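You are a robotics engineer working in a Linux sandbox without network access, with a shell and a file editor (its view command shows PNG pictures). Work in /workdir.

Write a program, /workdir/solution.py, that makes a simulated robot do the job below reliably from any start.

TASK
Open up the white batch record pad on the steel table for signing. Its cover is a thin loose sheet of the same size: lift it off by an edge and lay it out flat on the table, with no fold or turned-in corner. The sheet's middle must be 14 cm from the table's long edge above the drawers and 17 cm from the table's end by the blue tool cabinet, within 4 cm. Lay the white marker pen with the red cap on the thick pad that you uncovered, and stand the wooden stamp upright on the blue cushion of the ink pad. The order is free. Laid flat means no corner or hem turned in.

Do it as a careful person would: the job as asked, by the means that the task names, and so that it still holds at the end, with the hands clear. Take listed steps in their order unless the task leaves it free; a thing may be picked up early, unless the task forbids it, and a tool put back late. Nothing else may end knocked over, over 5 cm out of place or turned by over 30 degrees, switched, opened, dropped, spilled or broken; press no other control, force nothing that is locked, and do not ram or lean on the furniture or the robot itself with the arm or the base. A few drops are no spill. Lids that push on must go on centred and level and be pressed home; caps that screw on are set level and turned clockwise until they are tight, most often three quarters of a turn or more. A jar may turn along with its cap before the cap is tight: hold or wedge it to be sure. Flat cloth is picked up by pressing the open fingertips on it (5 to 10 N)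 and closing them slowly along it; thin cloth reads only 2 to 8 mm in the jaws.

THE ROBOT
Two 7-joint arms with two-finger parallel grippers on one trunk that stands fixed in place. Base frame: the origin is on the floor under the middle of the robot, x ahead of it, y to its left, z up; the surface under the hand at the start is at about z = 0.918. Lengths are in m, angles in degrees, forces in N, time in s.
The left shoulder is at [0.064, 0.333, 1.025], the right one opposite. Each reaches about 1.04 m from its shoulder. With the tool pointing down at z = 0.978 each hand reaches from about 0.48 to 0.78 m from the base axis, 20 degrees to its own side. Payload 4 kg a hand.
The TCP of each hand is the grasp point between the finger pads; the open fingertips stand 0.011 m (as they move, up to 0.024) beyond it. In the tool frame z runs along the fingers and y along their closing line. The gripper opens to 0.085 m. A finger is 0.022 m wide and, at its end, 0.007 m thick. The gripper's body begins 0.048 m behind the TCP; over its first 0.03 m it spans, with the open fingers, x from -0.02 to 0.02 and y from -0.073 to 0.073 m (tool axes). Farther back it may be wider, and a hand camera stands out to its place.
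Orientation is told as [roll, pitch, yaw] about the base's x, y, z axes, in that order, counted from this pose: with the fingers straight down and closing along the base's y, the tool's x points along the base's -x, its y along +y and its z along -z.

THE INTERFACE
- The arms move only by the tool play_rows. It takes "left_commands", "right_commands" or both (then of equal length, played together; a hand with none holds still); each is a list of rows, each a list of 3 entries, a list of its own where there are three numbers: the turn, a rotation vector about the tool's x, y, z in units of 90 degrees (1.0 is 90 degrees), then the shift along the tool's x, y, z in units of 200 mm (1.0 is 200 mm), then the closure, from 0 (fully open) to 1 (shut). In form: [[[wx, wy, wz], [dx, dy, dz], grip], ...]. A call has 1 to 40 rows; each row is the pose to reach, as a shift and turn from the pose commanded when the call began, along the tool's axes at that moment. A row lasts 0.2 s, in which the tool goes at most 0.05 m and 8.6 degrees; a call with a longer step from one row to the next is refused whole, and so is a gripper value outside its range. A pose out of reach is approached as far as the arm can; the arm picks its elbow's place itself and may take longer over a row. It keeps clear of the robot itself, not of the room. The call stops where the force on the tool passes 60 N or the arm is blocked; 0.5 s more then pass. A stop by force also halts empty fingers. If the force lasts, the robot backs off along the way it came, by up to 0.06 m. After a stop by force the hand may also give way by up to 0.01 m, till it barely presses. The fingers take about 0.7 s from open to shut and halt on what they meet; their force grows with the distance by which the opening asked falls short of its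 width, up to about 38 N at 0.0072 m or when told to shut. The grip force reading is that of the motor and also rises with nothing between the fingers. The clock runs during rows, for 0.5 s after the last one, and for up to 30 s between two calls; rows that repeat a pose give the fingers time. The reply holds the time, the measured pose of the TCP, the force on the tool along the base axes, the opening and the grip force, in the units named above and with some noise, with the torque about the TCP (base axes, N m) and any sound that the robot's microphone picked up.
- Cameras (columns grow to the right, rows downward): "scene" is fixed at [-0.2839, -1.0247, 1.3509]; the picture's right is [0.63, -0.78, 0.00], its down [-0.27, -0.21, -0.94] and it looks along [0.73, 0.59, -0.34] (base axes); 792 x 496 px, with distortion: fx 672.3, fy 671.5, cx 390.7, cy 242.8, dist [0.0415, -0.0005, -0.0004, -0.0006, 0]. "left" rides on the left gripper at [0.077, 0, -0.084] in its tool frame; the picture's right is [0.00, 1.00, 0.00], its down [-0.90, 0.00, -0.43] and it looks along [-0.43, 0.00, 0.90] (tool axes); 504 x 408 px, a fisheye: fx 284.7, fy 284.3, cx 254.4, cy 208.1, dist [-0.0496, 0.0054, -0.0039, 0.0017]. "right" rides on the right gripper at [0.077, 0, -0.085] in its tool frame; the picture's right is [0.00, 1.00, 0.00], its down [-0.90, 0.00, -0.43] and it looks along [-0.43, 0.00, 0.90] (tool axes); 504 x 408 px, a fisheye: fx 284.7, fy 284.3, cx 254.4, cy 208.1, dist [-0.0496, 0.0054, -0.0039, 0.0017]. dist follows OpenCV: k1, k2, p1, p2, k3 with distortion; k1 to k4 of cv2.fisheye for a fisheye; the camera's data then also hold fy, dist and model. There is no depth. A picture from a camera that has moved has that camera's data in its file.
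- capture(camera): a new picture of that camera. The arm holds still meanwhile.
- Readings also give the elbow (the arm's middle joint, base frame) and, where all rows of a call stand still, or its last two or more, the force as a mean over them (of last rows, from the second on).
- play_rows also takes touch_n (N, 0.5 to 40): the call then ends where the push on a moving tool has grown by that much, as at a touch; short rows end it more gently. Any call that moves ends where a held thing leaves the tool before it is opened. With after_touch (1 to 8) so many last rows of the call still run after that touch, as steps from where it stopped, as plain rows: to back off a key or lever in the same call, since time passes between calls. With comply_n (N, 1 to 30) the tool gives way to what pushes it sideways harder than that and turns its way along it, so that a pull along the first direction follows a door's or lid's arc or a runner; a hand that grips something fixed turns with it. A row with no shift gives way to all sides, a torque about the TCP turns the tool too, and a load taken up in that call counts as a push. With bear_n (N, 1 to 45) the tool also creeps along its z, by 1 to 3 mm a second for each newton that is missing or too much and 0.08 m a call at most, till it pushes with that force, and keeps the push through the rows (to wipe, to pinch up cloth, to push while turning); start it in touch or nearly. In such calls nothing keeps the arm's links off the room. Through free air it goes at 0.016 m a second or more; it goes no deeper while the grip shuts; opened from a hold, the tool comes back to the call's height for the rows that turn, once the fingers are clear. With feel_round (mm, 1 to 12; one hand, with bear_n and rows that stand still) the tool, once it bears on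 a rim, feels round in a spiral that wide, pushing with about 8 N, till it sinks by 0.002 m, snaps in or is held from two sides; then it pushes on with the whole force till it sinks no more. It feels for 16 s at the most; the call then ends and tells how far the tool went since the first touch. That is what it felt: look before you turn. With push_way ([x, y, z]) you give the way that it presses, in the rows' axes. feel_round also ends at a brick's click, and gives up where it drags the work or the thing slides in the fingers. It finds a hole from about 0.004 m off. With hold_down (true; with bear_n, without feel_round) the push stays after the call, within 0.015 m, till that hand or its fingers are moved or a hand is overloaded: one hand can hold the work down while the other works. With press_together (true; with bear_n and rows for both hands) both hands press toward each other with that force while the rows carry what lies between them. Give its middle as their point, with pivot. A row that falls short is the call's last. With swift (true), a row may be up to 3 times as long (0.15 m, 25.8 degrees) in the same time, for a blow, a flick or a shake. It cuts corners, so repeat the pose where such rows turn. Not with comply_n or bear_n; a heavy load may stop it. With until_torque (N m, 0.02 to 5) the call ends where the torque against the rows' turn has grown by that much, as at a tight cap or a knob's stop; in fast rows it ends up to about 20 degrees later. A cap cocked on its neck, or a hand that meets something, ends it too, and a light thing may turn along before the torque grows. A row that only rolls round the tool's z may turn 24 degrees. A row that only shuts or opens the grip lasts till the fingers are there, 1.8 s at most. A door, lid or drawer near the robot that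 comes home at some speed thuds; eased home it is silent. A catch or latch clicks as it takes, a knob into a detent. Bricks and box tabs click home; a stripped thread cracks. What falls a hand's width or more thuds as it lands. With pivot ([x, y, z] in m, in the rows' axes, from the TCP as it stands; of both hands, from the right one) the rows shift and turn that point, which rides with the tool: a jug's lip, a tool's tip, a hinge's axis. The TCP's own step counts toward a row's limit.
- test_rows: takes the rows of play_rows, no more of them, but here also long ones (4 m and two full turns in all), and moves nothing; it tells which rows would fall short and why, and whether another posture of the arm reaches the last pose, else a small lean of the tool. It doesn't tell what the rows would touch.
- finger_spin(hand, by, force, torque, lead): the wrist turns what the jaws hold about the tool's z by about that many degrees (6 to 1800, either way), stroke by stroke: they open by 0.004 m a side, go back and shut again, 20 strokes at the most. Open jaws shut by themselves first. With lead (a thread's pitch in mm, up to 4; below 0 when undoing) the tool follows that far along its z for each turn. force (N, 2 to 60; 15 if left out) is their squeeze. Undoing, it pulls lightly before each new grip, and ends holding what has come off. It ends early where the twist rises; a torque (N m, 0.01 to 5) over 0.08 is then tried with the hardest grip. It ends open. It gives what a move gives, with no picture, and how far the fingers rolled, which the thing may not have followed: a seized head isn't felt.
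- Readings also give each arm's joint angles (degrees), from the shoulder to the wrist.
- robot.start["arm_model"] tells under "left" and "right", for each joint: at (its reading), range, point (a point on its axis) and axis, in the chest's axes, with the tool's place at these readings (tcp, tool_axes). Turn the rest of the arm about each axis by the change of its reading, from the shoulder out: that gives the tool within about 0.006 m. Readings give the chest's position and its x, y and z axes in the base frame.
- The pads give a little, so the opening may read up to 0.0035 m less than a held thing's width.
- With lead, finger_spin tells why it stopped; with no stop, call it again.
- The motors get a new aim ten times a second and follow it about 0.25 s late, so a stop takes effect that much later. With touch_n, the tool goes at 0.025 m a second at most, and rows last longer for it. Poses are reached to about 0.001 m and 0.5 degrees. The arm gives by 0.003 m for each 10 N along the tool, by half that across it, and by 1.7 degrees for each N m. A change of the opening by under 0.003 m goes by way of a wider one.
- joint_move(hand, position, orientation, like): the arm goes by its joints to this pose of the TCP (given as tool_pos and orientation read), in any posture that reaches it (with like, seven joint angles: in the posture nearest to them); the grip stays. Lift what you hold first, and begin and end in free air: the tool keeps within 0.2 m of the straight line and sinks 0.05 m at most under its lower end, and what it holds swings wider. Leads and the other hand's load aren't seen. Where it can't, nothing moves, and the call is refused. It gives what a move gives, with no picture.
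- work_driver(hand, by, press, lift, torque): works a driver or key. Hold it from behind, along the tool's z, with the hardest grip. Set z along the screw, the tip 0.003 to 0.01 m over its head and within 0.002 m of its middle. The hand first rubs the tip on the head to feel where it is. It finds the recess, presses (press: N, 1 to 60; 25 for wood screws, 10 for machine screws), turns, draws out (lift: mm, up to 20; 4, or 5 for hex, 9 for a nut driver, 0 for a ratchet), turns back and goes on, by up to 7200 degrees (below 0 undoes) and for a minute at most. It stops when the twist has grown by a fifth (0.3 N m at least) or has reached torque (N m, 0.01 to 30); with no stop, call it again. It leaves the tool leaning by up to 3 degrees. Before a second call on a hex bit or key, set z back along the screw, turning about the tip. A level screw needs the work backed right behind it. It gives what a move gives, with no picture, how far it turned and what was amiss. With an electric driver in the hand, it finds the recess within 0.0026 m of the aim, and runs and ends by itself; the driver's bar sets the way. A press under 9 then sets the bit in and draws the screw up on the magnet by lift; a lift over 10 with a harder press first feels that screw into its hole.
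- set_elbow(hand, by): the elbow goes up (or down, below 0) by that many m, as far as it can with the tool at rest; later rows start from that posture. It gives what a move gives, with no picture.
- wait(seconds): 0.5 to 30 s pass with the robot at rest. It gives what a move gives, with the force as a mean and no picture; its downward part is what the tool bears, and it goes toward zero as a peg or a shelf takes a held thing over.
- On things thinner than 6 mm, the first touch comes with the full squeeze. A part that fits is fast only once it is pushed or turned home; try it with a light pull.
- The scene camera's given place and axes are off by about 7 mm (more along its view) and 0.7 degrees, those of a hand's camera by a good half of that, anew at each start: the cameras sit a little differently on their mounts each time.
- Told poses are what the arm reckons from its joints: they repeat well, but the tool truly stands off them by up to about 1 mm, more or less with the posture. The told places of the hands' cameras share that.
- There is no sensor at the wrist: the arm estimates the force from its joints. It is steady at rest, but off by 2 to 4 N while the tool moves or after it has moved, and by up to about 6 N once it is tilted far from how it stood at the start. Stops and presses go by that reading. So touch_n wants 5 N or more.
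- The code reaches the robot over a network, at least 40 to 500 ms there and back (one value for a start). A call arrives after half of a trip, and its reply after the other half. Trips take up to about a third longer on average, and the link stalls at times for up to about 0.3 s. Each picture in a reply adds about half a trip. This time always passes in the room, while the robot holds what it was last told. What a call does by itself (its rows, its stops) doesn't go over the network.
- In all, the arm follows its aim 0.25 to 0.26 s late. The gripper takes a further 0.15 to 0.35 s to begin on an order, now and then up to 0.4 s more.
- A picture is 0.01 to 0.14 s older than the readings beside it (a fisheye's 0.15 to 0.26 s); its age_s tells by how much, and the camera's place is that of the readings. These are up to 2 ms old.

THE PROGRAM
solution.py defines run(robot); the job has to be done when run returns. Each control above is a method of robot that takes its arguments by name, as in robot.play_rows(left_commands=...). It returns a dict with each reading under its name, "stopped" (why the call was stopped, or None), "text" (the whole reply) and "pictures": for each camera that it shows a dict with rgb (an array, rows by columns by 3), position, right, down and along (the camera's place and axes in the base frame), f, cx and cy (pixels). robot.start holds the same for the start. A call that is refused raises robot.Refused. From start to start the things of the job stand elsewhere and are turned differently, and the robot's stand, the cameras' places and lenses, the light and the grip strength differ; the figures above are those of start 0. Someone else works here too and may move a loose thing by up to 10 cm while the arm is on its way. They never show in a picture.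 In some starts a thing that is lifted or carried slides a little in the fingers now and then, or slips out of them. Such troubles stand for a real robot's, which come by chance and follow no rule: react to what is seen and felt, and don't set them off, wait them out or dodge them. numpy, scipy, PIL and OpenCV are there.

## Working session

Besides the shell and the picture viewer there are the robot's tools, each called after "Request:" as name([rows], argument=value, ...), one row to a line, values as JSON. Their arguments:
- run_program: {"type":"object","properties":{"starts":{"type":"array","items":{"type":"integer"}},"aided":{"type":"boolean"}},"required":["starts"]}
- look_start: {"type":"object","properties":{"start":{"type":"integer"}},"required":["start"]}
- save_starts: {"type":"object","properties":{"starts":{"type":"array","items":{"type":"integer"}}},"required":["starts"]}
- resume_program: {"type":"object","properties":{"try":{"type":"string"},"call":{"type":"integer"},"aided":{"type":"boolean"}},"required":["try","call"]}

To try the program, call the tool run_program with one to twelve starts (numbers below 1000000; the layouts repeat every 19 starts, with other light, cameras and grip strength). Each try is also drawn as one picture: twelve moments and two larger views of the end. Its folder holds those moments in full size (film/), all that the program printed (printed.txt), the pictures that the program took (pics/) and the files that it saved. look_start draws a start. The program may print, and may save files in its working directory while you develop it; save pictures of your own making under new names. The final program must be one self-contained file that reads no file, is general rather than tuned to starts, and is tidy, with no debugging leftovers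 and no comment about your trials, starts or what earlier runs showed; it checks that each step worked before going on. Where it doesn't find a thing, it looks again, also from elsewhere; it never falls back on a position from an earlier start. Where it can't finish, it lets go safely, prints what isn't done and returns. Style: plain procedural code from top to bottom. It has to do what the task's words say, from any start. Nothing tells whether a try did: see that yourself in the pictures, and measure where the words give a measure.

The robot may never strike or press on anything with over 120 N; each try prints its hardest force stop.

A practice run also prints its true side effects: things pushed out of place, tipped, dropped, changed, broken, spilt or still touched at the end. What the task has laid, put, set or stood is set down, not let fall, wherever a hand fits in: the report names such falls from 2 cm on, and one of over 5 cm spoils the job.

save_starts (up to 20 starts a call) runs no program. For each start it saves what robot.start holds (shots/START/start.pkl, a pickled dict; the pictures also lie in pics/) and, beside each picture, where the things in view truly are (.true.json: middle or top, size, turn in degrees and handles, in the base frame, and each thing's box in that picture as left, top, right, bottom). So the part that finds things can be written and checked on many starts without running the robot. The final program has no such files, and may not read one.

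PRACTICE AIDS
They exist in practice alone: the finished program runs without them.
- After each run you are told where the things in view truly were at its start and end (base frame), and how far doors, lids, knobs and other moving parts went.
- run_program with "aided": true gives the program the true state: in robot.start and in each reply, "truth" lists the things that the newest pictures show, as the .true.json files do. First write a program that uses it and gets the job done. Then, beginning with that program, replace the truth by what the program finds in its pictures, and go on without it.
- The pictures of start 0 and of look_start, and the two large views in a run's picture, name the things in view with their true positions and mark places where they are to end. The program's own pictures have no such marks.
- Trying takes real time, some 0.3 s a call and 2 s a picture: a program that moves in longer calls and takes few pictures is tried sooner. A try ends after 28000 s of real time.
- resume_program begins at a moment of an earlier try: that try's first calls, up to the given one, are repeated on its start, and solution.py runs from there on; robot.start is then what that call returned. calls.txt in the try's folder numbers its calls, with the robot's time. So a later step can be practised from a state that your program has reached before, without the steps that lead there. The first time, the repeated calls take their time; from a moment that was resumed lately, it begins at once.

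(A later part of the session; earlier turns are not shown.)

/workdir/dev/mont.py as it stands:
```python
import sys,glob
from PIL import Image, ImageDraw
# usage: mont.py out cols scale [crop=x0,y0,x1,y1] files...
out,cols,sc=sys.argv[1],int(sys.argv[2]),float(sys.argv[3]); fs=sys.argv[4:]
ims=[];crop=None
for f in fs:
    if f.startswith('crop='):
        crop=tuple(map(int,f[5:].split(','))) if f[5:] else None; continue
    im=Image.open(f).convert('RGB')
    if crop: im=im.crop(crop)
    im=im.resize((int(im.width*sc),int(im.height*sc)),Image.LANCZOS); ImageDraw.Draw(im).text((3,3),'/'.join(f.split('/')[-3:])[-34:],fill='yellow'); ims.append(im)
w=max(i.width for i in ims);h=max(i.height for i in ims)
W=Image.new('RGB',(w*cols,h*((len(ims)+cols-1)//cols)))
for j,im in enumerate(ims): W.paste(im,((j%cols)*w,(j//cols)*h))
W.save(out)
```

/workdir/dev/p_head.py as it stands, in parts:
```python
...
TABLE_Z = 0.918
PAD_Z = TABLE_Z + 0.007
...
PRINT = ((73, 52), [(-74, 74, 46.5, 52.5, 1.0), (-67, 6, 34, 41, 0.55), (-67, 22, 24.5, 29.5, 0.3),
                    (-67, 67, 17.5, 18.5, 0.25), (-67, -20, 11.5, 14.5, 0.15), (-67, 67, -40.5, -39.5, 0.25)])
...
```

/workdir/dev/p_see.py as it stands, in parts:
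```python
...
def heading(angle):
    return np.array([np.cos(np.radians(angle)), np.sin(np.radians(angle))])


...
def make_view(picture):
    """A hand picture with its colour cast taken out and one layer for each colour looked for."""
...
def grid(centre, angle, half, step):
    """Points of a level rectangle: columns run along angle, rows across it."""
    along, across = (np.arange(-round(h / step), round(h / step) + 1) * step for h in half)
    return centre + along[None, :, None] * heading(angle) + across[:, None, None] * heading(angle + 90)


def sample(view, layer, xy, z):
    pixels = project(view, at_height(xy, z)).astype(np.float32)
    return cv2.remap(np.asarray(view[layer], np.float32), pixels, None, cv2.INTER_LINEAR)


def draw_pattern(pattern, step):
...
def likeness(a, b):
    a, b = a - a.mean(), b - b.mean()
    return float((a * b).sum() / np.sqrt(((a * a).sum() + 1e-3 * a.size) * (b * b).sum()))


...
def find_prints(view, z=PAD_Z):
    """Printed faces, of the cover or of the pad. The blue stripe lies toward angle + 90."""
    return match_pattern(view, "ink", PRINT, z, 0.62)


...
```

```bash
cd /workdir; cat dev/lib0.py; echo -----; cat dev/e8.py; echo -----; cat dev/e9.py; echo ----; cat dev/t2.py
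```

```text
import numpy as np, cv2, pickle, time
from scipy.spatial.transform import Rotation as Rot
DOWN = np.diag([-1.0, 1.0, -1.0])
S = {}
def rot_of(rpy):
    return Rot.from_euler('xyz', rpy, degrees=True).as_matrix() @ DOWN
def note(r):
    S.setdefault('r', {}).update(r)
    return r
def pose(h='right'):
    r = S['r']
    return np.array(r[h + '_tool_pos'], float), rot_of(r[h + '_orientation'])
def init(robot):
    S['robot'] = robot; note(robot.start)
    S['grip'] = {h: float(np.clip(1 - robot.start[h + '_grip_width'] / 0.085, 0, 1)) for h in ('left', 'right')}
    S['n'] = 0
def rows_to(ways, h='right', step=0.04, turn=8.0):
    p0, R0 = pose(h)
    p, R, g = p0, R0, S['grip'][h]
    rows = []
    for w in ways:
        q = p if w.get('p') is None else np.array(w['p'], float)
        Q = R if w.get('R') is None else w['R']
        gg = w.get('g', g)
        rv = Rot.from_matrix(R.T @ Q).as_rotvec()
        n = max(w.get('n', 1), int(np.ceil(np.linalg.norm(q - p) / w.get('step', step))), int(np.ceil(np.degrees(np.linalg.norm(rv)) / turn)))
        for i in range(1, n + 1):
            t = i / n
            Ri = R @ Rot.from_rotvec(rv * t).as_matrix()
            rows.append([(Rot.from_matrix(R0.T @ Ri).as_rotvec() / (np.pi / 2)).tolist(), (R0.T @ (p + (q - p) * t - p0) / 0.2).tolist(), float(g + (gg - g) * t)])
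        p, R, g = q, Q, gg
    return rows, g
def go(*ways, h='right', tag='', **kw):
    rows, g = rows_to(ways, h)
    r = note(S['robot'].play_rows(**{h + '_commands': rows}, **kw))
    S['grip'][h] = g
    if tag: print(tag, r['t'], r[h + '_orientation'], 'F', r[h + '_force'], 'w', r[h + '_grip_width'], r[h + '_grasp_force'], (r['stopped'] or '')[30:70], 'tip', tip_now().round(4))
    return r
def truth(name, r=None, key='centre'):
    r = r or S['r']
    T = r.get('truth') or []
    for t in T:
        if t['name'] == name and key in t: return t
def snap(cam):
    r = note(S['robot'].capture(camera=cam))
    t = truth('batch record sheet')
    if t: print('   sheet', t['own_corners'], t['top_z'], t['lies_open'])
    return r['pictures'][cam]
def g_of(w): return 1 - w / 0.085
def ext(w):
    return 0.024 - 0.057 * (1 - np.sqrt(1 - ((w / 2 - 0.006) / 0.057) ** 2))
def scoop_R(az, th):
    d = np.array([np.cos(np.radians(az)), np.sin(np.radians(az)), 0]); t = np.radians(th); up = np.array([0, 0, 1.0])
    z = d * np.cos(t) - up * np.sin(t); y = d * np.sin(t) + up * np.cos(t)
    return np.column_stack([np.cross(y, z), y, z])
def tcp_for(tip, R, w):
    """TCP that puts the lower finger's inner tip edge at tip."""
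    return np.array(tip) - R @ np.array([0, -w / 2, ext(w)])
def tip_now(w=None):
    p, R = pose(); w = S['r']['right_grip_width'] if w is None else w
    return p + R @ np.array([0, -w / 2, ext(w)])
FLIP = np.diag([-1.0, -1.0, 1.0])
def tipR(R):
    return R if R[2, 1] >= 0 else R @ FLIP
def tcp_for(tip, R, w):
    return np.array(tip) - tipR(R) @ np.array([0, -w / 2, ext(w)])
def tip_now(w=None):
    p, R = pose(); w = S['r']['right_grip_width'] if w is None else w
    return p + tipR(R) @ np.array([0, -w / 2, ext(w)])
def sheet():
    return np.array(truth('batch record sheet')['own_corners'])
-----
def run(robot):
    init(robot)
    pad = np.array(truth('batch record pad')['centre'])
    v = {(0.37, -0.58): (40, 0.003, 30), (0.42, -0.53): (40, 0.007, 40), (0.42, -0.63): (36, 0.005, 25)}[tuple(pad[:2].tolist())]
    th, up, th2 = v; w = 0.014; over = 0.020
    print('variant', v)
    goal = pad + [0.01, -0.2, 0]
    go(dict(p=[0.38, 0.30, 1.25], R=rot_of([0, 0, 30])), h='left')
    R = scoop_R(0, 90) @ FLIP
    r = note(robot.joint_move(hand='right', position=[pad[0], pad[1], 1.1], orientation=[0, 0, 90], like=[-50, 14, -10, 105, 3, 60, -50]))
    at = np.array([pad[0] + 0.015, pad[1], 0.96])
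    go(dict(p=at + [0, 0, 0.02], R=R, g=1.0), dict(p=at, n=3))
    go(dict(p=at - [0, 0, 0.02], step=0.002), touch_n=5)
    p, R = pose()
    go(dict(n=2), dict(p=p + [-over, min(0, -0.56 - pad[1]), 0], step=0.003), dict(n=1), bear_n=3)
    p, R = pose()
    go(dict(p=p + [0, 0, 0.02], step=0.01))
    snap('right')
    c = sheet(); edge = (c[0] + c[1]) / 2
    d = np.array([1.0, 0, 0])
    R = scoop_R(0, th) @ FLIP
    tip = np.array([edge[0], edge[1], 0.918 + 0.012]) - 0.007 * d
    go(dict(p=tcp_for(tip + [0, 0, 0.02], R, w), R=R, g=g_of(w)), dict(p=tcp_for(tip, R, w), n=3), tag='tilt')
    go(dict(p=tcp_for(tip - [0, 0, 0.015], R, w), step=0.001), touch_n=5, tag='touch')
    print(S['r']['right_joint angles'])
    p, R = pose()
    go(dict(p=p + 0.014 * d, step=0.002), tag='in', touch_n=15)
    snap('right')
    p, R = pose(); tip = tip_now()
    go(dict(p=tcp_for(tip + [0.005, 0, up], R, 0), g=1.0, n=4), dict(p=tcp_for(tip + [0.006, 0, up + 0.004], R, 0), n=2), dict(p=tcp_for(tip + [0.008, 0, 0.03], R, 0), n=4), tag='close')
    snap('right')
    R2 = scoop_R(0, th2) @ FLIP
    go(dict(p=tcp_for(tip + [0.03, 0, 0.11], R2, 0), R=R2, step=0.008), tag='lift')
    snap('right')
    end = np.array([goal[0] - 0.0525, goal[1], 0.918 + 0.02])
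    go(dict(p=tcp_for([end[0] + 0.035, end[1], tip[2] + 0.11], R2, 0), step=0.012), tag='carry')
    snap('right')
    R3 = scoop_R(0, max(th2, 32)) @ FLIP
    go(dict(p=tcp_for(end + [0.005, 0, 0.04], R2, 0), step=0.006), dict(p=tcp_for(end, R3, 0), R=R3, step=0.006), tag='lay', touch_n=10)
    snap('right')
    p, R = pose()
    go(dict(g=g_of(0.008), n=2), dict(p=p + [0, 0, -0.004], n=2), dict(p=p + [-0.02, 0, -0.004], n=4), dict(p=p + [-0.02, 0, 0.05], n=3), tag='release')
    go(dict(p=[goal[0], goal[1] + 0.07, 1.1], R=DOWN, g=0))
    snap('right')
-----
def run(robot):
    init(robot)
    T = {}
    def keep():
        for t in S['r'].get('truth') or []: T[t['name'] + ('_top' if 'top' in t else '')] = t
    keep()
    out = {}
    def shot(name):
        out[name] = note(robot.capture(camera='right'))['pictures']['right']; keep()
        out[name]['tool'] = pose(); out[name]['w'] = S['r']['right_grip_width']
    go(dict(p=[0.38, 0.30, 1.25], R=rot_of([0, 0, 30])), h='left')
    note(robot.joint_move(hand='right', position=[0.45, -0.05, 1.16], orientation=[0, 0, 90], like=[30, 14, 0, 90, 0, 80, -125]))
    for i, (x, y) in enumerate(((0.46, -0.05), (0.38, -0.16), (0.52, -0.24), (0.38, -0.35), (0.52, -0.43), (0.38, -0.54))):
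        go(dict(p=[x, y, 1.16]), dict(n=1)); shot('s%d' % i)
    pad = np.array(T['batch record pad']['centre'])
    go(dict(p=[pad[0], pad[1] - 0.13, 1.13], R=rot_of([0, 0, 0])), dict(n=1)); shot('corner')
    go(dict(p=[pad[0], pad[1], 1.06], R=rot_of([0, 0, 90])), dict(n=1)); shot('pad')
    for name, key, z in (('marker pen', 'centre', 1.07), ('rubber stamp', 'centre', 1.09), ('ink pad_top', 'top', 1.09)):
        t = T[name]; yaw = (t['yaw'] - 60) % 180 + 60
        p, R = pose(); y0 = Rot.from_matrix(R @ DOWN).as_euler('xyz', degrees=True)[2] % 360
        go(dict(p=[p[0], p[1], 1.12]), dict(p=[*t[key][:2], 1.12], R=rot_of([0, 0, yaw])), dict(p=[*t[key][:2], z]), dict(n=1)); shot(name)
    out['truth'] = T
    pickle.dump(out, open('views.pkl', 'wb'))
----
import pickle,glob,time,json,sys
exec(open('dev/p_head.py').read()+open('dev/p_see.py').read())
def rep(fits,t,key,per):
    return ' '.join('%.2f(%+.0f,%+.0f,%+.0f)'%(f['score'],*(1000*(f['xy']-t[key][:2])),wrap(f['angle']-t['yaw'],per)) for f in fits) or '-'
def one(name,pic,T):
    t0=time.time(); v=make_view(pic)
    print(name[:7].ljust(7),'PR',rep(find_prints(v),T['batch record pad'],'centre',180),'| PEN',rep(find_pens(v),T['marker pen'],'centre',360),'| CU',rep(find_cushions(v)[:1],T['ink pad_top'],'top',180),'| ST',rep(find_stamps(v),T['rubber stamp'],'centre',180),'%.1fs'%(time.time()-t0))
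    return v
if __name__=='__main__':
  for f in sorted(glob.glob('runs/012*/views.pkl')):
    V=pickle.load(open(f,'rb')); T=V.pop('truth'); print(f)
    for k,p in V.items():
        v=one(k,p,T)
        if k=='corner': print('  goal',find_sheet_goal(v,dict(xy=np.array(T['batch record pad']['centre'][:2]))), np.array(T['steel table_top']['top'][:2])+[-.09,-.71])
```

```bash
cd /workdir; ls runs; ls runs/012_start22 runs/012_start22/pics; cat shots/0/pics/*right*.true.json | head -c 5000; nproc; free -g
```

```text
002_start9
003_start16
004_start16
005_start16
006_start16
007_start16
008_start16
009_start16
010_start16
011_start10
011_start13
011_start16
012_start22
012_start27
012_start36
runs/012_start22:
calls.txt
film
film.png
pics
printed.txt
solution.py
views.pkl

runs/012_start22/pics:
000_left.json
000_left.png
000_right.json
000_right.png
000_scene.json
000_scene.png
005_right.json
005_right.png
007_right.json
007_right.png
010_right.json
010_right.png
012_right.json
012_right.png
014_right.json
014_right.png
017_right.json
017_right.png
020_right.json
020_right.png
022_right.json
022_right.png
025_right.json
025_right.png
027_right.json
027_right.png
030_right.json
030_right.png
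{"time_s": 0.0, "things": [{"name": "batch record sheet", "centre": [0.37, -0.58, 0.925], "corners": [[0.423, -0.506, 0.925], [0.318, -0.506, 0.925], [0.318, -0.654, 0.925], [0.423, -0.654, 0.925]], "top_z": 0.926, "own_corners": [[0.318, -0.506, 0.925], [0.318, -0.654, 0.925], [0.423, -0.654, 0.925], [0.423, -0.506, 0.925]], "lies_open": 1.0, "box": [84, 130, 198, 209]}, {"name": "steel table", "top": [0.47, -0.07, 0.918], "size": [0.46, 1.76], "yaw": 0.0}, {"name": "marker pen", "centre": [0.315, -0.45, 0.927], "size": [0.135, 0.02, 0.018], "yaw": -155.0, "tilt": 0, "foot_top_z": [0.918, 0.936], "box": [200, 74, 265, 180]}, {"name": "batch record pad", "centre": [0.37, -0.58, 0.921], "size": [0.148, 0.105, 0.007], "yaw": 90.0, "tilt": 0, "foot_top_z": [0.918, 0.925], "box": [87, 128, 198, 207]}, {"name": "rubber stamp", "centre": [0.538, -0.203, 0.957], "size": [0.062, 0.032, 0.078], "yaw": -113.0, "tilt": 0, "foot_top_z": [0.918, 0.996], "handles": [[0.538, -0.203, 0.979]], "box": [376, 257, 417, 303]}, {"name": "ink pad", "top": [0.407, -0.275, 0.932], "size": [0.096, 0.058], "yaw": 14.0}, {"name": "gold cap", "centre": [0.56, -0.09, 1.007], "size": [0.028, 0.028, 0.015], "yaw": -103.0, "tilt": 0, "foot_top_z": [0.999, 1.014], "box": [447, 293, 467, 315]}, {"name": "gold cap", "centre": [0.571, 0.03, 1.007], "size": [0.028, 0.028, 0.015], "yaw": -75.0, "tilt": 0, "foot_top_z": [0.999, 1.014], "box": [486, 287, 502, 308]}, {"name": "sample bottle", "centre": [0.56, -0.09, 0.964], "size": [0.035, 0.035, 0.093], "yaw": -103.0, "tilt": 0, "foot_top_z": [0.918, 1.011], "box": [424, 264, 464, 310]}, {"name": "reject bottle", "centre": [0.571, 0.03, 0.964], "size": [0.035, 0.035, 0.093], "yaw": -75.0, "tilt": 0, "foot_top_z": [0.918, 1.011], "box": [463, 261, 500, 306]}, {"name":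 "ink pad", "centre": [0.398, -0.24, 0.926], "size": [0.11, 0.144, 0.016], "yaw": 14.0, "tilt": 0, "foot_top_z": [0.918, 0.934], "box": [336, 138, 433, 242]}, {"name": "start button", "centre": [0.557, -0.465, 0.982], "handles": [[0.557, -0.465, 0.987]], "moves": "slides", "axis": [0.0, 0.0, -1.0], "now": -0.0, "shut_open": [0.0, 0.004], "box": [220, 305, 237, 320]}, {"name": "stop button", "centre": [0.557, -0.53, 0.982], "handles": [[0.557, -0.53, 0.987]], "moves": "slides", "axis": [0.0, 0.0, -1.0], "now": -0.0, "shut_open": [0.0, 0.004], "box": [174, 303, 192, 318]}, {"name": "gold cap", "centre": [0.659, -0.021, 1.007], "size": [0.028, 0.028, 0.015], "yaw": -75.0, "tilt": 0, "foot_top_z": [0.999, 1.014], "box": [452, 325, 465, 337]}, {"name": "gold cap", "centre": [0.58, 0.159, 1.007], "size": [0.028, 0.028, 0.015], "yaw": -99.0, "tilt": 0, "foot_top_z": [0.999, 1.014], "box": [516, 281, 529, 299]}, {"name": "sample bottle", "centre": [0.659, -0.021, 0.964], "size": [0.035, 0.035, 0.093], "yaw": -75.0, "tilt": 0, "foot_top_z": [0.918, 1.011], "box": [431, 296, 468, 340]}]}2
               total        used        free      shared  buff/cache   available
Mem:               3           0           3           0           0           3
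Swap:              0           0           0
```

View /workdir/start0/pics/000_scene.png

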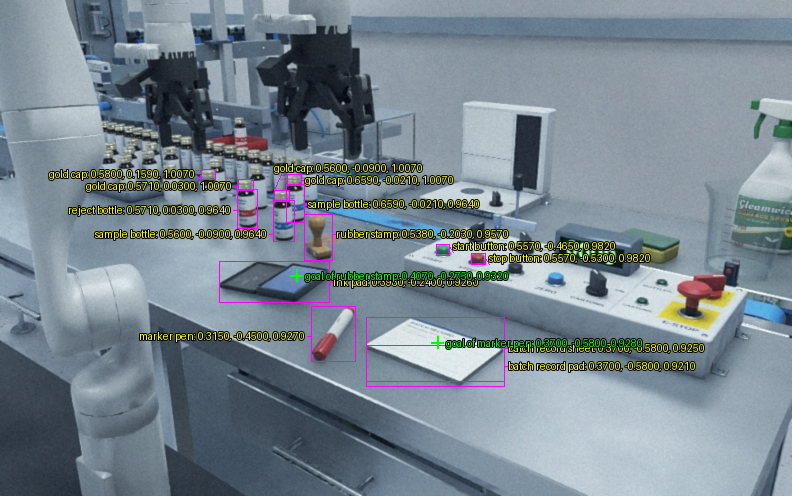

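```bash
cd /workdir; python3 dev/mont.py dev/m.png 3 1.0 runs/012_start27/pics/0{05,07,10,12,14,17,20,22,25}_right.png; python3 - <<'E'
import json,glob
import numpy as np
for s in range(19):
    T={}
    for f in sorted(glob.glob(f'shots/{s}/pics/*.true.json')):
        for t in json.load(open(f))['things']:
            T.setdefault(t['name']+('_top' if 'top' in t else ''),t)
    g=lambda n,k='centre':(T[n][k][:2],T[n].get('yaw')) if n in T else None
    print(s,'tab',g('steel table_top','top')[0],'pen',g('marker pen'),'st',g('rubber stamp'),'cu',g('ink pad_top','top'))
E
```

```text
0 tab [0.47, -0.07] pen ([0.315, -0.45], -155.0) st ([0.538, -0.203], -113.0) cu ([0.407, -0.275], 14.0)
1 tab [0.52, -0.07] pen ([0.546, -0.369], -150.0) st ([0.338, -0.332], 102.0) cu ([0.397, -0.222], -89.0)
2 tab [0.47, -0.12] pen ([0.296, -0.513], -15.0) st ([0.504, -0.265], -138.0) cu ([0.316, -0.382], -89.0)
3 tab [0.52, -0.07] pen ([0.491, -0.463], -174.0) st ([0.47, -0.381], 43.0) cu ([0.339, -0.225], -67.0)
4 tab [0.52, -0.07] pen ([0.319, -0.434], -79.0) st ([0.701, -0.293], -163.0) cu ([0.45, -0.251], -11.0)
5 tab [0.47, -0.07] pen ([0.527, -0.307], -104.0) st ([0.671, -0.236], 131.0) cu ([0.335, -0.088], -167.0)
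6 tab [0.52, -0.07] pen ([0.334, -0.356], 71.0) st ([0.593, -0.175], -13.0) cu ([0.355, -0.043], -155.0)
7 tab [0.47, -0.07] pen ([0.439, -0.314], 132.0) st ([0.412, -0.124], -29.0) cu ([0.28, -0.216], -16.0)
8 tab [0.52, -0.07] pen ([0.573, -0.383], -144.0) st ([0.484, -0.238], -74.0) cu ([0.428, -0.031], -154.0)
9 tab [0.52, -0.07] pen ([0.366, -0.351], 89.0) st ([0.651, -0.35], 46.0) cu ([0.433, -0.134], -78.0)
10 tab [0.52, -0.02] pen ([0.315, -0.35], 86.0) st ([0.377, -0.281], -153.0) cu ([0.481, -0.142], -6.0)
11 tab [0.52, -0.02] pen ([0.443, -0.343], -154.0) st ([0.656, -0.314], -108.0) cu ([0.509, -0.211], 48.0)
12 tab [0.47, -0.07] pen ([0.43, -0.36], -85.0) st ([0.346, -0.331], 34.0) cu ([0.343, -0.036], 83.0)
13 tab [0.52, -0.12] pen ([0.368, -0.445], 136.0) st ([0.626, -0.335], 4.0) cu ([0.381, -0.182], -113.0)
14 tab [0.57, -0.07] pen ([0.63, -0.25], -6.0) st ([0.477, -0.457], -43.0) cu ([0.436, -0.27], 43.0)
15 tab [0.52, -0.07] pen ([0.371, -0.431], -153.0) st ([0.628, -0.178], 132.0) cu ([0.472, -0.113], -32.0)
16 tab [0.47, -0.07] pen ([0.346, -0.404], -58.0) st ([0.659, -0.358], 60.0) cu ([0.387, -0.157], 48.0)
17 tab [0.47, -0.07] pen ([0.474, -0.402], 59.0) st ([0.595, -0.188], 115.0) cu ([0.392, -0.14], 81.0)
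18 tab [0.47, -0.07] pen ([0.275, -0.414], -127.0) st ([0.6, -0.324], -147.0) cu ([0.321, -0.268], -22.0)Traceback (most recent call last):
  File "/workdir/dev/mont.py", line 9, in <module>
    im=Image.open(f).convert('RGB')
       ~~~~~~~~~~^^^
    fp = builtins.open(filename, "rb")
FileNotFoundError: [Errno 2] No such file or directory: 'runs/012_start27/pics/010_right.png'
```

View /workdir/dev/m.png

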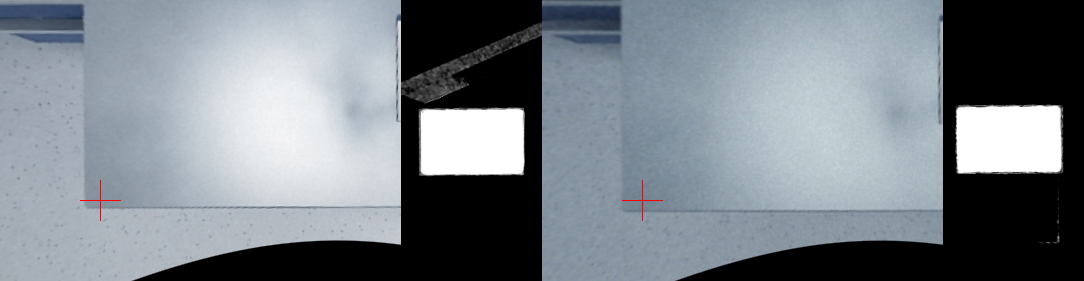

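```bash
cd /workdir; python3 dev/mont.py dev/m.png 4 0.95 $(ls runs/012_start27/pics/0*_right.png)
```

```text
(no output)
```

View /workdir/dev/m.png

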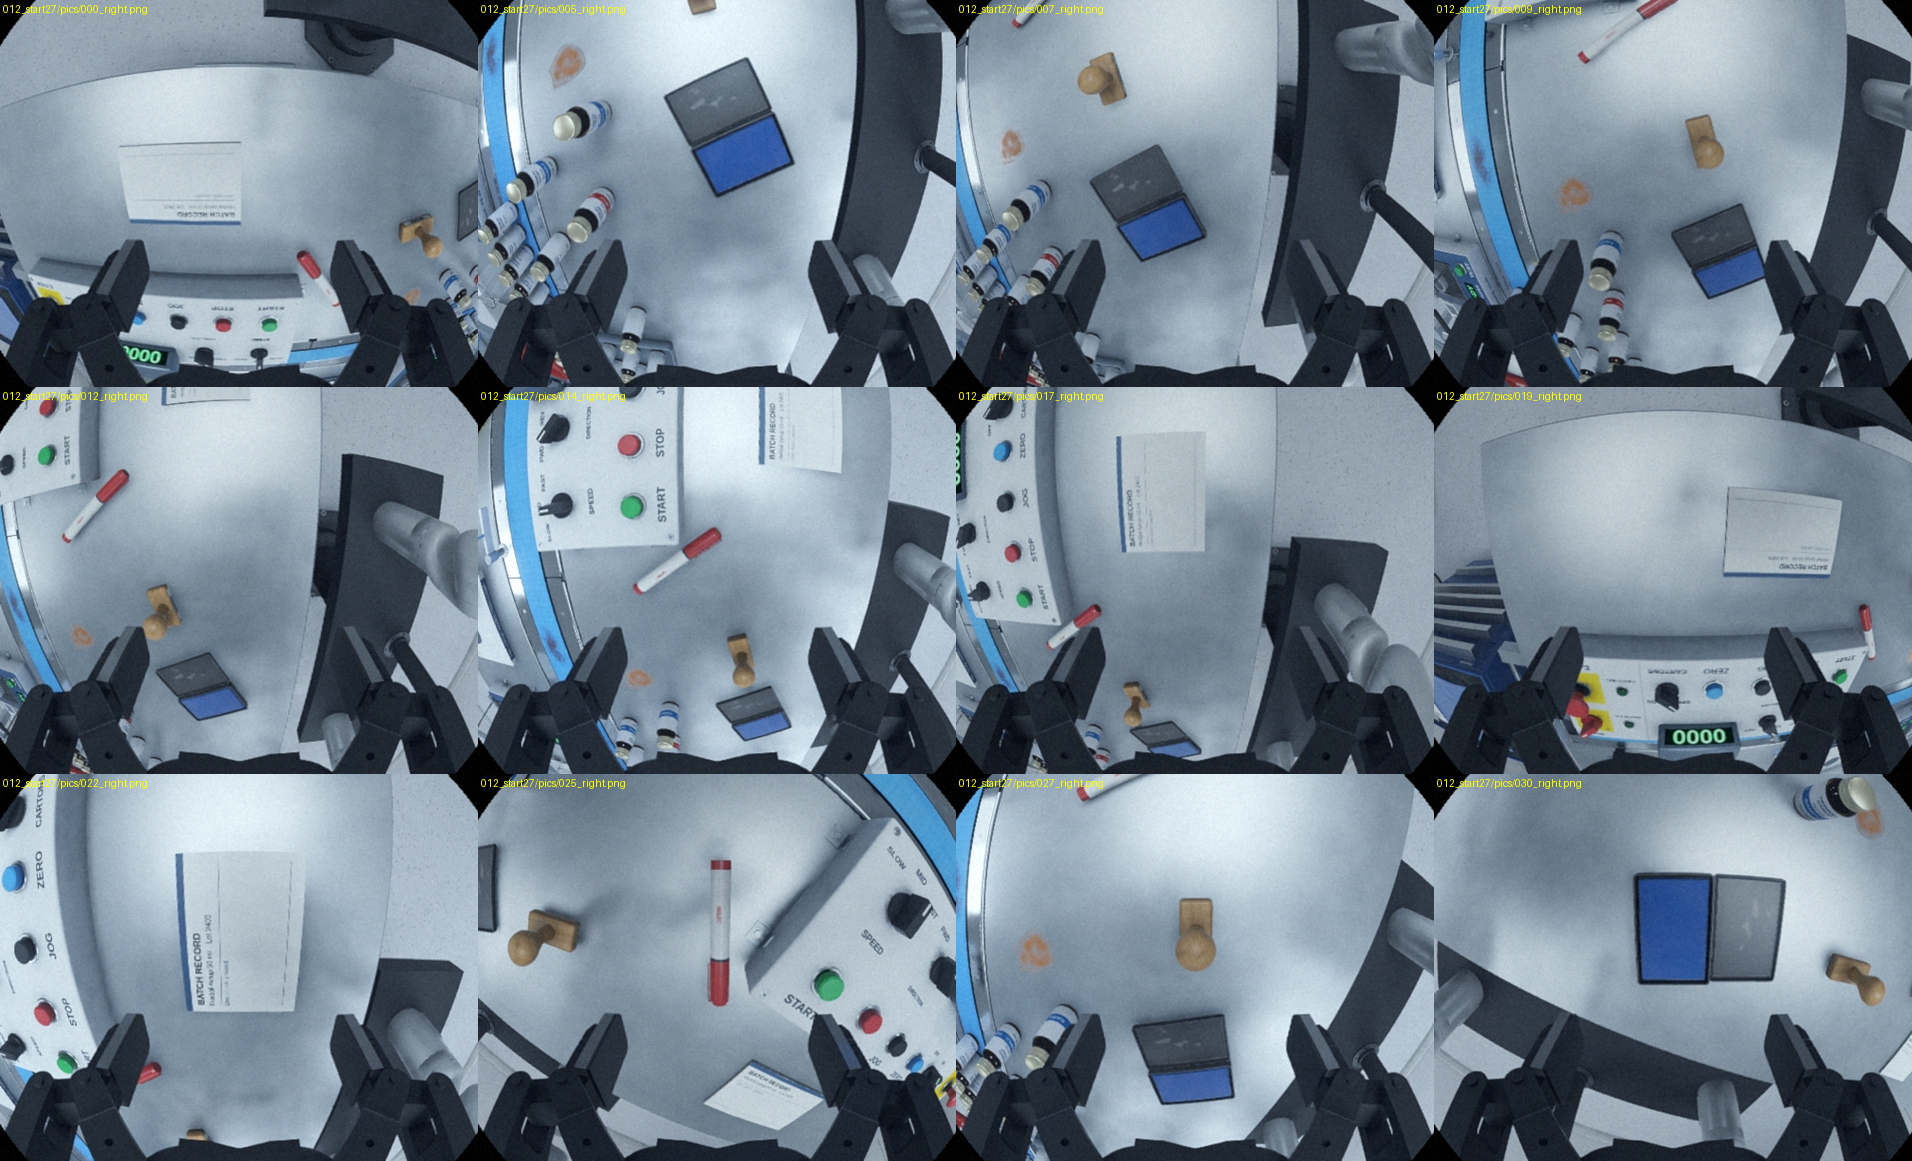

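```bash
cd /workdir; cat > dev/t4.py <<'E'
import pickle,glob,time,json,sys
exec(open('dev/p_head.py').read()+open('dev/p_see.py').read())
def find_tall_things(views):
    step, window = 0.002, (9, 9)
    places = np.array([view["position"][:2] for view in views])
    low, high = places.min(axis=0) - 0.2, places.max(axis=0) + 0.25
    points = grid((low + high) / 2, 0, (high - low) / 2, step)
    heights = TABLE_Z + np.arange(0, 0.125, 0.005)
    agreement = []
    for z in heights:
        patches = []
        for view in views:
            grey = sample(view, "grey", points, z)
            detail = cv2.GaussianBlur(grey, (0, 0), 0.8) - cv2.GaussianBlur(grey, (0, 0), 3)
            detail *= cv2.erode(sample(view, "seen", points, z), np.ones((11, 11), np.uint8)) > 0.99
            patches.append((detail, np.sqrt(cv2.blur(detail * detail, window).clip(0) + 1e-4)))
        best = 0
        for i in range(len(views) - 2):
            a, b, c = patches[i:i + 3]
            alike = [cv2.blur(p[0] * q[0], window) / (p[1] * q[1]) for p, q in ((a, b), (b, c), (a, c))]
            best = np.maximum(best, np.min(alike, axis=0))
        agreement.append(best)
    agreement = np.array(agreement)
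    return points, heights, agreement
ims=[]
for f in sorted(glob.glob('runs/012*/views.pkl')):
    V=pickle.load(open(f,'rb')); T=V.pop('truth')
    views=[make_view(V['s%d'%i]) for i in range(6)]
    t0=time.time(); P,H,A=find_tall_things(views); print(time.time()-t0)
    best=A.max(0); h=A.argmax(0)
    im=cv2.applyColorMap((h*255/len(H)).astype(np.uint8),cv2.COLORMAP_JET); im[best<0.7]=255
    for n,t in T.items():
        if 'centre' in t and 'sheet' not in n:
            c=((np.array(t['centre'][:2])-P[0,0])/0.002).round().astype(int); cv2.drawMarker(im,tuple(c.tolist()),(0,0,0),cv2.MARKER_CROSS,7,1)
    ims.append(cv2.resize(im[::-1],None,fx=1.8,fy=1.8,interpolation=cv2.INTER_NEAREST))
h=min(i.shape[0] for i in ims)
cv2.imwrite('dev/m.png',np.hstack([i[:h] for i in ims]))
E
python3 dev/t4.py
```

```text
2.007779836654663
1.266580581665039
1.2754390239715576
```

View /workdir/dev/m.png

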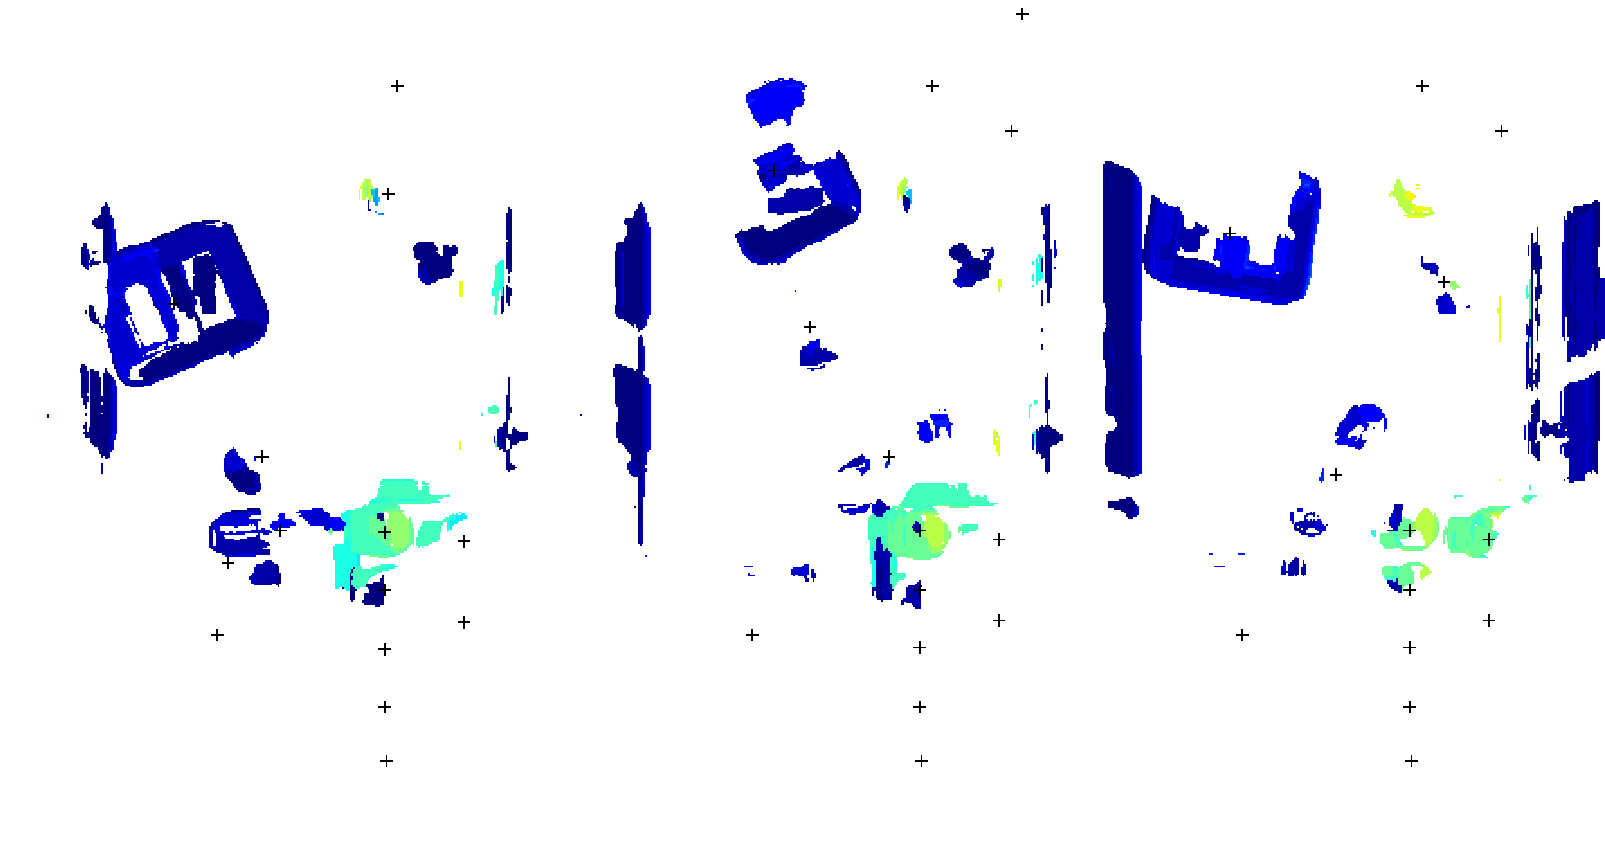

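```bash
cd /workdir
cat > dev/t5.py <<'E'
import pickle,glob,time,json,sys
exec(open('dev/p_head.py').read()+open('dev/p_see.py').read())
cases=[]
for f in sorted(glob.glob('runs/012*/views.pkl')):
    V=pickle.load(open(f,'rb')); T=V.pop('truth')
    for k,p in V.items(): cases.append((f[9:16]+k,p,T))
for s in range(19):
    st=pickle.load(open(f'shots/{s}/start.pkl','rb')); T={}
    for f in sorted(glob.glob(f'shots/{s}/pics/*.true.json')):
        for t in json.load(open(f))['things']: T.setdefault(t['name']+('_top' if 'top' in t else ''),t)
    for c in ('left','right'): cases.append((f'{s}{c}',st['pictures'][c],T))
    print(s,st['left_tool_pos'],st['right_tool_pos'],st['right_orientation'])
pickle.dump(cases,open('dev/cases.pkl','wb'))
fine=draw_pattern(PRINT,0.0015); half=np.array(PRINT[0])/1000
for name,p,T in cases:
    v=make_view(p); out=[]
    for f in find_prints(v):
        G=grid(f['xy'],f['angle'],half,0.0015)
        ink=sample(v,'ink',G,PAD_Z)
        ok=np.linalg.norm(f['xy']-T['batch record pad']['centre'][:2])<0.02
        blue=sample(v,'blue',grid(f['xy']+0.0495*heading(f['angle']+90),f['angle'],(0.065,0.001),0.001),PAD_Z).mean()
        out.append('%s %.2f text %.2f blue %.2f'%('OK ' if ok else 'BAD',f['score'],likeness(ink[4:-7],fine[4:-7]),blue))
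    if out: print(name,' | '.join(out))
E
python3 dev/t5.py
```

```text
0 [0.371, -0.0647, 1.1334] [0.3371, -0.4257, 1.1805] [0.0, -0.1, 0.0]
1 [0.3705, -0.0657, 1.1337] [0.3087, -0.447, 1.1687] [0.0, 0.0, 0.0]
2 [0.4554, -0.0645, 1.1334] [0.3462, -0.4195, 1.208] [-0.1, -0.1, 0.0]
3 [0.4593, -0.0206, 1.1581] [0.3148, -0.3351, 1.2102] [0.0, 0.0, 0.0]
4 [0.3711, -0.0602, 1.1327] [0.3053, -0.4495, 1.1542] [0.0, 0.0, 0.0]
5 [0.3705, -0.0659, 1.1336] [0.3776, -0.5088, 1.1327] [0.0, -0.1, 0.0]
6 [0.456, -0.0611, 1.1331] [0.3443, -0.4203, 1.1968] [0.0, 0.0, 0.0]
7 [0.4595, -0.0198, 1.1681] [0.3032, -0.4508, 1.1705] [0.0, 0.0, 0.0]
8 [0.3721, -0.0555, 1.133] [0.3644, -0.4031, 1.1675] [0.0, 0.0, 0.0]
9 [0.3761, -0.0087, 1.226] [0.318, -0.332, 1.2001] [0.0, 0.0, 0.0]
10 [0.3682, -0.0742, 1.1575] [0.4179, -0.484, 1.1325] [0.0, 0.0, -0.1]
11 [0.3762, -0.0238, 1.2212] [0.3289, -0.4324, 1.2048] [0.0, 0.0, 0.0]
12 [0.4588, -0.0244, 1.1568] [0.3997, -0.4469, 1.1331] [0.1, -0.1, 0.0]
13 [0.3757, -0.0128, 1.1327] [0.3452, -0.4196, 1.2134] [0.0, 0.0, 0.0]
14 [0.4598, -0.0021, 1.1639] [0.3614, -0.5029, 1.1763] [0.0, 0.0, -0.1]
15 [0.3758, -0.0228, 1.1333] [0.3135, -0.3361, 1.2197] [0.0, 0.0, 0.0]
16 [0.4594, -0.0209, 1.1841] [0.3563, -0.4097, 1.1924] [0.0, 0.0, 0.1]
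17 [0.4575, -0.0449, 1.1576] [0.3427, -0.422, 1.2176] [0.0, 0.0, 0.0]
18 [0.4598, -0.0101, 1.1968] [0.3766, -0.3914, 1.17] [0.0, 0.0, 0.0]
start22s0 BAD 0.85 text -0.00 blue 0.44 | BAD 0.85 text -0.02 blue 0.57 | BAD 0.84 text 0.00 blue 0.62 | BAD 0.84 text 0.00 blue 0.57
start22s1 BAD 0.80 text -0.07 blue 0.16
start22s2 BAD 0.74 text 0.15 blue 0.00
start22s3 BAD 0.72 text -0.00 blue 0.45
start22s4 BAD 0.69 text -0.07 blue 0.97
start22s5 OK  0.95 text 0.76 blue 0.95 | BAD 0.83 text -0.03 blue 0.95 | BAD 0.83 text 0.00 blue 0.15
start22corner OK  0.93 text 0.77 blue 0.97 | BAD 0.68 text 0.38 blue 0.00
start22pad OK  0.93 text 0.78 blue 1.00 | OK  0.93 text 0.77 blue 1.00 | BAD 0.65 text 0.02 blue 0.02
start22marker pen BAD 0.83 text 0.00 blue 0.76
start22rubber stamp BAD 0.73 text 0.01 blue 0.01 | BAD 0.72 text -0.02 blue 0.73
start22ink pad_top BAD 0.85 text 0.06 blue 0.29 | BAD 0.85 text 0.04 blue 0.34
start27s0 BAD 0.84 text -0.00 blue 0.30 | BAD 0.84 text 0.02 blue 0.37 | BAD 0.84 text 0.02 blue 0.37
start27s1 BAD 0.76 text -0.09 blue 0.23
start27s2 BAD 0.76 text -0.03 blue 0.86 | BAD 0.67 text -0.01 blue 0.47
start27s3 BAD 0.74 text -0.08 blue 0.29 | BAD 0.68 text -0.03 blue 0.27
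start27s4 BAD 0.70 text -0.08 blue 0.90 | BAD 0.70 text -0.08 blue 0.90
start27s5 OK  0.94 text 0.71 blue 0.72 | BAD 0.81 text -0.05 blue 0.72
start27corner OK  0.92 text 0.73 blue 0.94
start27pad OK  0.94 text 0.75 blue 0.98
start27marker pen BAD 0.70 text -0.00 blue 0.94
start27ink pad_top BAD 0.67 text -0.00 blue 0.33 | BAD 0.62 text -0.00 blue 0.54
start36s0 BAD 0.72 text 0.19 blue 0.90
start36s1 BAD 0.76 text 0.00 blue 0.41 | BAD 0.67 text -0.00 blue 0.00
start36s2 BAD 0.79 text -0.00 blue 0.00 | BAD 0.73 text -0.10 blue 0.94 | BAD 0.66 text 0.02 blue 0.00 | BAD 0.62 text -0.02 blue 0.00
start36s3 BAD 0.81 text 0.00 blue 0.00
start36s4 BAD 0.68 text -0.00 blue 0.01
start36s5 OK  0.93 text 0.67 blue 0.58 | BAD 0.81 text -0.06 blue 0.58
start36corner OK  0.91 text 0.68 blue 0.93 | BAD 0.71 text 0.05 blue 0.13
start36pad OK  0.94 text 0.73 blue 0.95 | BAD 0.62 text 0.03 blue 0.00
start36marker pen BAD 0.77 text 0.00 blue 0.00
start36ink pad_top BAD 0.68 text -0.00 blue 0.00 | BAD 0.63 text -0.00 blue 0.50
0left BAD 0.85 text 0.24 blue 0.12 | BAD 0.78 text 0.52 blue 0.15 | BAD 0.72 text 0.12 blue 0.21
0right OK  0.91 text 0.61 blue 0.31 | BAD 0.62 text 0.33 blue 0.00
1left BAD 0.81 text 0.01 blue 0.00 | BAD 0.72 text -0.00 blue 0.00 | BAD 0.71 text -0.01 blue 0.43
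1right BAD 0.78 text 0.57 blue 0.00 | BAD 0.77 text 0.57 blue 0.00 | BAD 0.75 text -0.01 blue 0.00 | BAD 0.72 text 0.48 blue 0.00
2left BAD 0.77 text -0.01 blue 0.00
2right OK  0.87 text 0.52 blue 0.00 | BAD 0.63 text 0.12 blue 0.01 | BAD 0.63 text 0.14 blue 0.01
3left BAD 0.72 text 0.00 blue 0.00 | BAD 0.72 text 0.00 blue 0.44
3right BAD 0.81 text 0.49 blue 0.00 | BAD 0.81 text 0.49 blue 0.00 | BAD 0.80 text 0.49 blue 0.00 | BAD 0.75 text -0.02 blue 0.00 | BAD 0.75 text -0.02 blue 0.00
4left BAD 0.70 text -0.01 blue 0.00
4right BAD 0.80 text 0.53 blue 0.00 | BAD 0.76 text 0.33 blue 0.00 | BAD 0.70 text -0.00 blue 0.00 | BAD 0.64 text -0.08 blue 0.00
5left BAD 0.82 text 0.20 blue 0.00 | BAD 0.82 text 0.20 blue 0.00 | BAD 0.76 text -0.00 blue 0.36
5right OK  0.93 text 0.65 blue 0.65 | BAD 0.78 text 0.04 blue 0.08 | BAD 0.71 text 0.00 blue 0.08
6left BAD 0.71 text 0.00 blue 0.30 | BAD 0.66 text 0.00 blue 0.00
6right OK  0.85 text 0.47 blue 0.18
7left BAD 0.76 text 0.03 blue 0.00 | BAD 0.75 text 0.24 blue 0.00
7right OK  0.89 text 0.63 blue 0.61 | BAD 0.63 text -0.03 blue 0.02
8left BAD 0.74 text 0.00 blue 0.00 | BAD 0.70 text -0.01 blue 0.00
8right OK  0.84 text 0.72 blue 0.74
9left BAD 0.79 text -0.08 blue 0.00
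9right BAD 0.78 text 0.47 blue 0.00 | BAD 0.77 text 0.41 blue 0.00 | BAD 0.68 text -0.04 blue 0.00
10left BAD 0.82 text -0.07 blue 0.00 | BAD 0.65 text 0.08 blue 0.00 | BAD 0.64 text -0.02 blue 0.00
10right OK  0.93 text 0.70 blue 0.49 | BAD 0.69 text -0.00 blue 0.00
11left BAD 0.80 text 0.00 blue 0.00 | BAD 0.67 text 0.27 blue 0.00
11right OK  0.82 text 0.68 blue 0.36
12right OK  0.93 text 0.64 blue 0.64 | BAD 0.83 text -0.01 blue 0.03
13left BAD 0.81 text -0.07 blue 0.00 | BAD 0.75 text 0.00 blue 0.45 | BAD 0.65 text 0.06 blue 0.00
13right OK  0.82 text 0.35 blue 0.10
14right BAD 0.76 text 0.46 blue 0.00 | BAD 0.76 text 0.26 blue 0.00 | BAD 0.70 text -0.01 blue 0.00 | BAD 0.70 text -0.00 blue 0.00 | BAD 0.70 text -0.00 blue 0.00
15left BAD 0.80 text 0.02 blue 0.05 | BAD 0.72 text -0.00 blue 0.00
15right BAD 0.77 text 0.54 blue 0.00 | BAD 0.76 text 0.26 blue 0.00 | BAD 0.76 text 0.26 blue 0.00 | BAD 0.75 text 0.37 blue 0.00
16right OK  0.91 text 0.62 blue 0.36 | BAD 0.67 text 0.25 blue 0.09
17left BAD 0.71 text 0.00 blue 0.41
17right OK  0.89 text 0.46 blue 0.21 | BAD 0.66 text 0.30 blue 0.03 | BAD 0.64 text -0.00 blue 0.69
18left BAD 0.75 text 0.01 blue 0.39
18right OK  0.93 text 0.73 blue 0.79 | BAD 0.67 text 0.04 blue 0.04
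```

```bash
cd /workdir; cat > dev/t6.py <<'E'
import pickle
exec(open('dev/p_head.py').read()+open('dev/p_see.py').read())
cases=pickle.load(open('dev/cases.pkl','rb'))
half=np.array(PRINT[0])/1000+0.006; ims=[]
for name,p,T in cases:
    if name.endswith('7pad') or name.endswith('2pad') or name.endswith('6s5'):
        v=make_view(p); f=find_prints(v)[0]
        G=grid(f['xy'],f['angle'],half,0.0004)
        v['r']=p['rgb']
        ims.append(np.hstack([sample(v,'r',G,PAD_Z)[...,::-1],np.repeat(sample(v,'ink',G,PAD_Z)[...,None]*360,3,2)])[::-1])
        ink=sample(v,'ink',grid(f['xy'],f['angle'],half,0.001),PAD_Z)
        print(name,[(i-58,int(x*100)) for i,x in enumerate(ink[:,14:55].mean(1)) if x>0.015])
cv2.imwrite('dev/m.png',np.vstack(ims).clip(0,255).astype(np.uint8))
E
python3 dev/t6.py
```

```text
start22pad [(-58, 7), (-57, 8), (-56, 10), (-55, 12), (-54, 13), (-53, 10), (-52, 2), (-41, 2), (-40, 8), (-39, 5), (11, 5), (12, 9), (13, 7), (14, 3), (17, 7), (18, 9), (19, 1), (24, 5), (25, 16), (26, 21), (27, 22), (28, 16), (29, 4), (34, 9), (35, 26), (36, 33), (37, 35), (38, 34), (39, 32), (40, 25), (41, 8), (46, 5), (47, 40), (48, 58), (49, 59), (50, 58), (51, 51), (52, 32), (53, 13), (54, 5), (55, 4), (56, 3), (57, 2)]
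start27pad [(-58, 13), (-57, 15), (-56, 15), (-55, 7), (-43, 2), (-42, 7), (-41, 6), (-40, 1), (10, 4), (11, 9), (12, 10), (13, 6), (14, 1), (16, 3), (17, 8), (18, 4), (23, 1), (24, 8), (25, 18), (26, 22), (27, 19), (28, 10), (29, 2), (33, 1), (34, 12), (35, 25), (36, 29), (37, 31), (38, 31), (39, 30), (40, 21), (41, 5), (46, 4), (47, 36), (48, 60), (49, 63), (50, 62), (51, 55), (52, 36), (53, 14), (54, 3), (55, 1)]
start36s5 [(-58, 5), (-57, 5), (-56, 6), (-55, 5), (-54, 2), (11, 3), (12, 4), (13, 3), (17, 4), (18, 3), (24, 2), (25, 6), (26, 9), (27, 10), (28, 7), (29, 2), (34, 6), (35, 15), (36, 21), (37, 22), (38, 21), (39, 20), (40, 15), (41, 6), (46, 12), (47, 39), (48, 60), (49, 68), (50, 68), (51, 60), (52, 41), (53, 16), (54, 3)]
```

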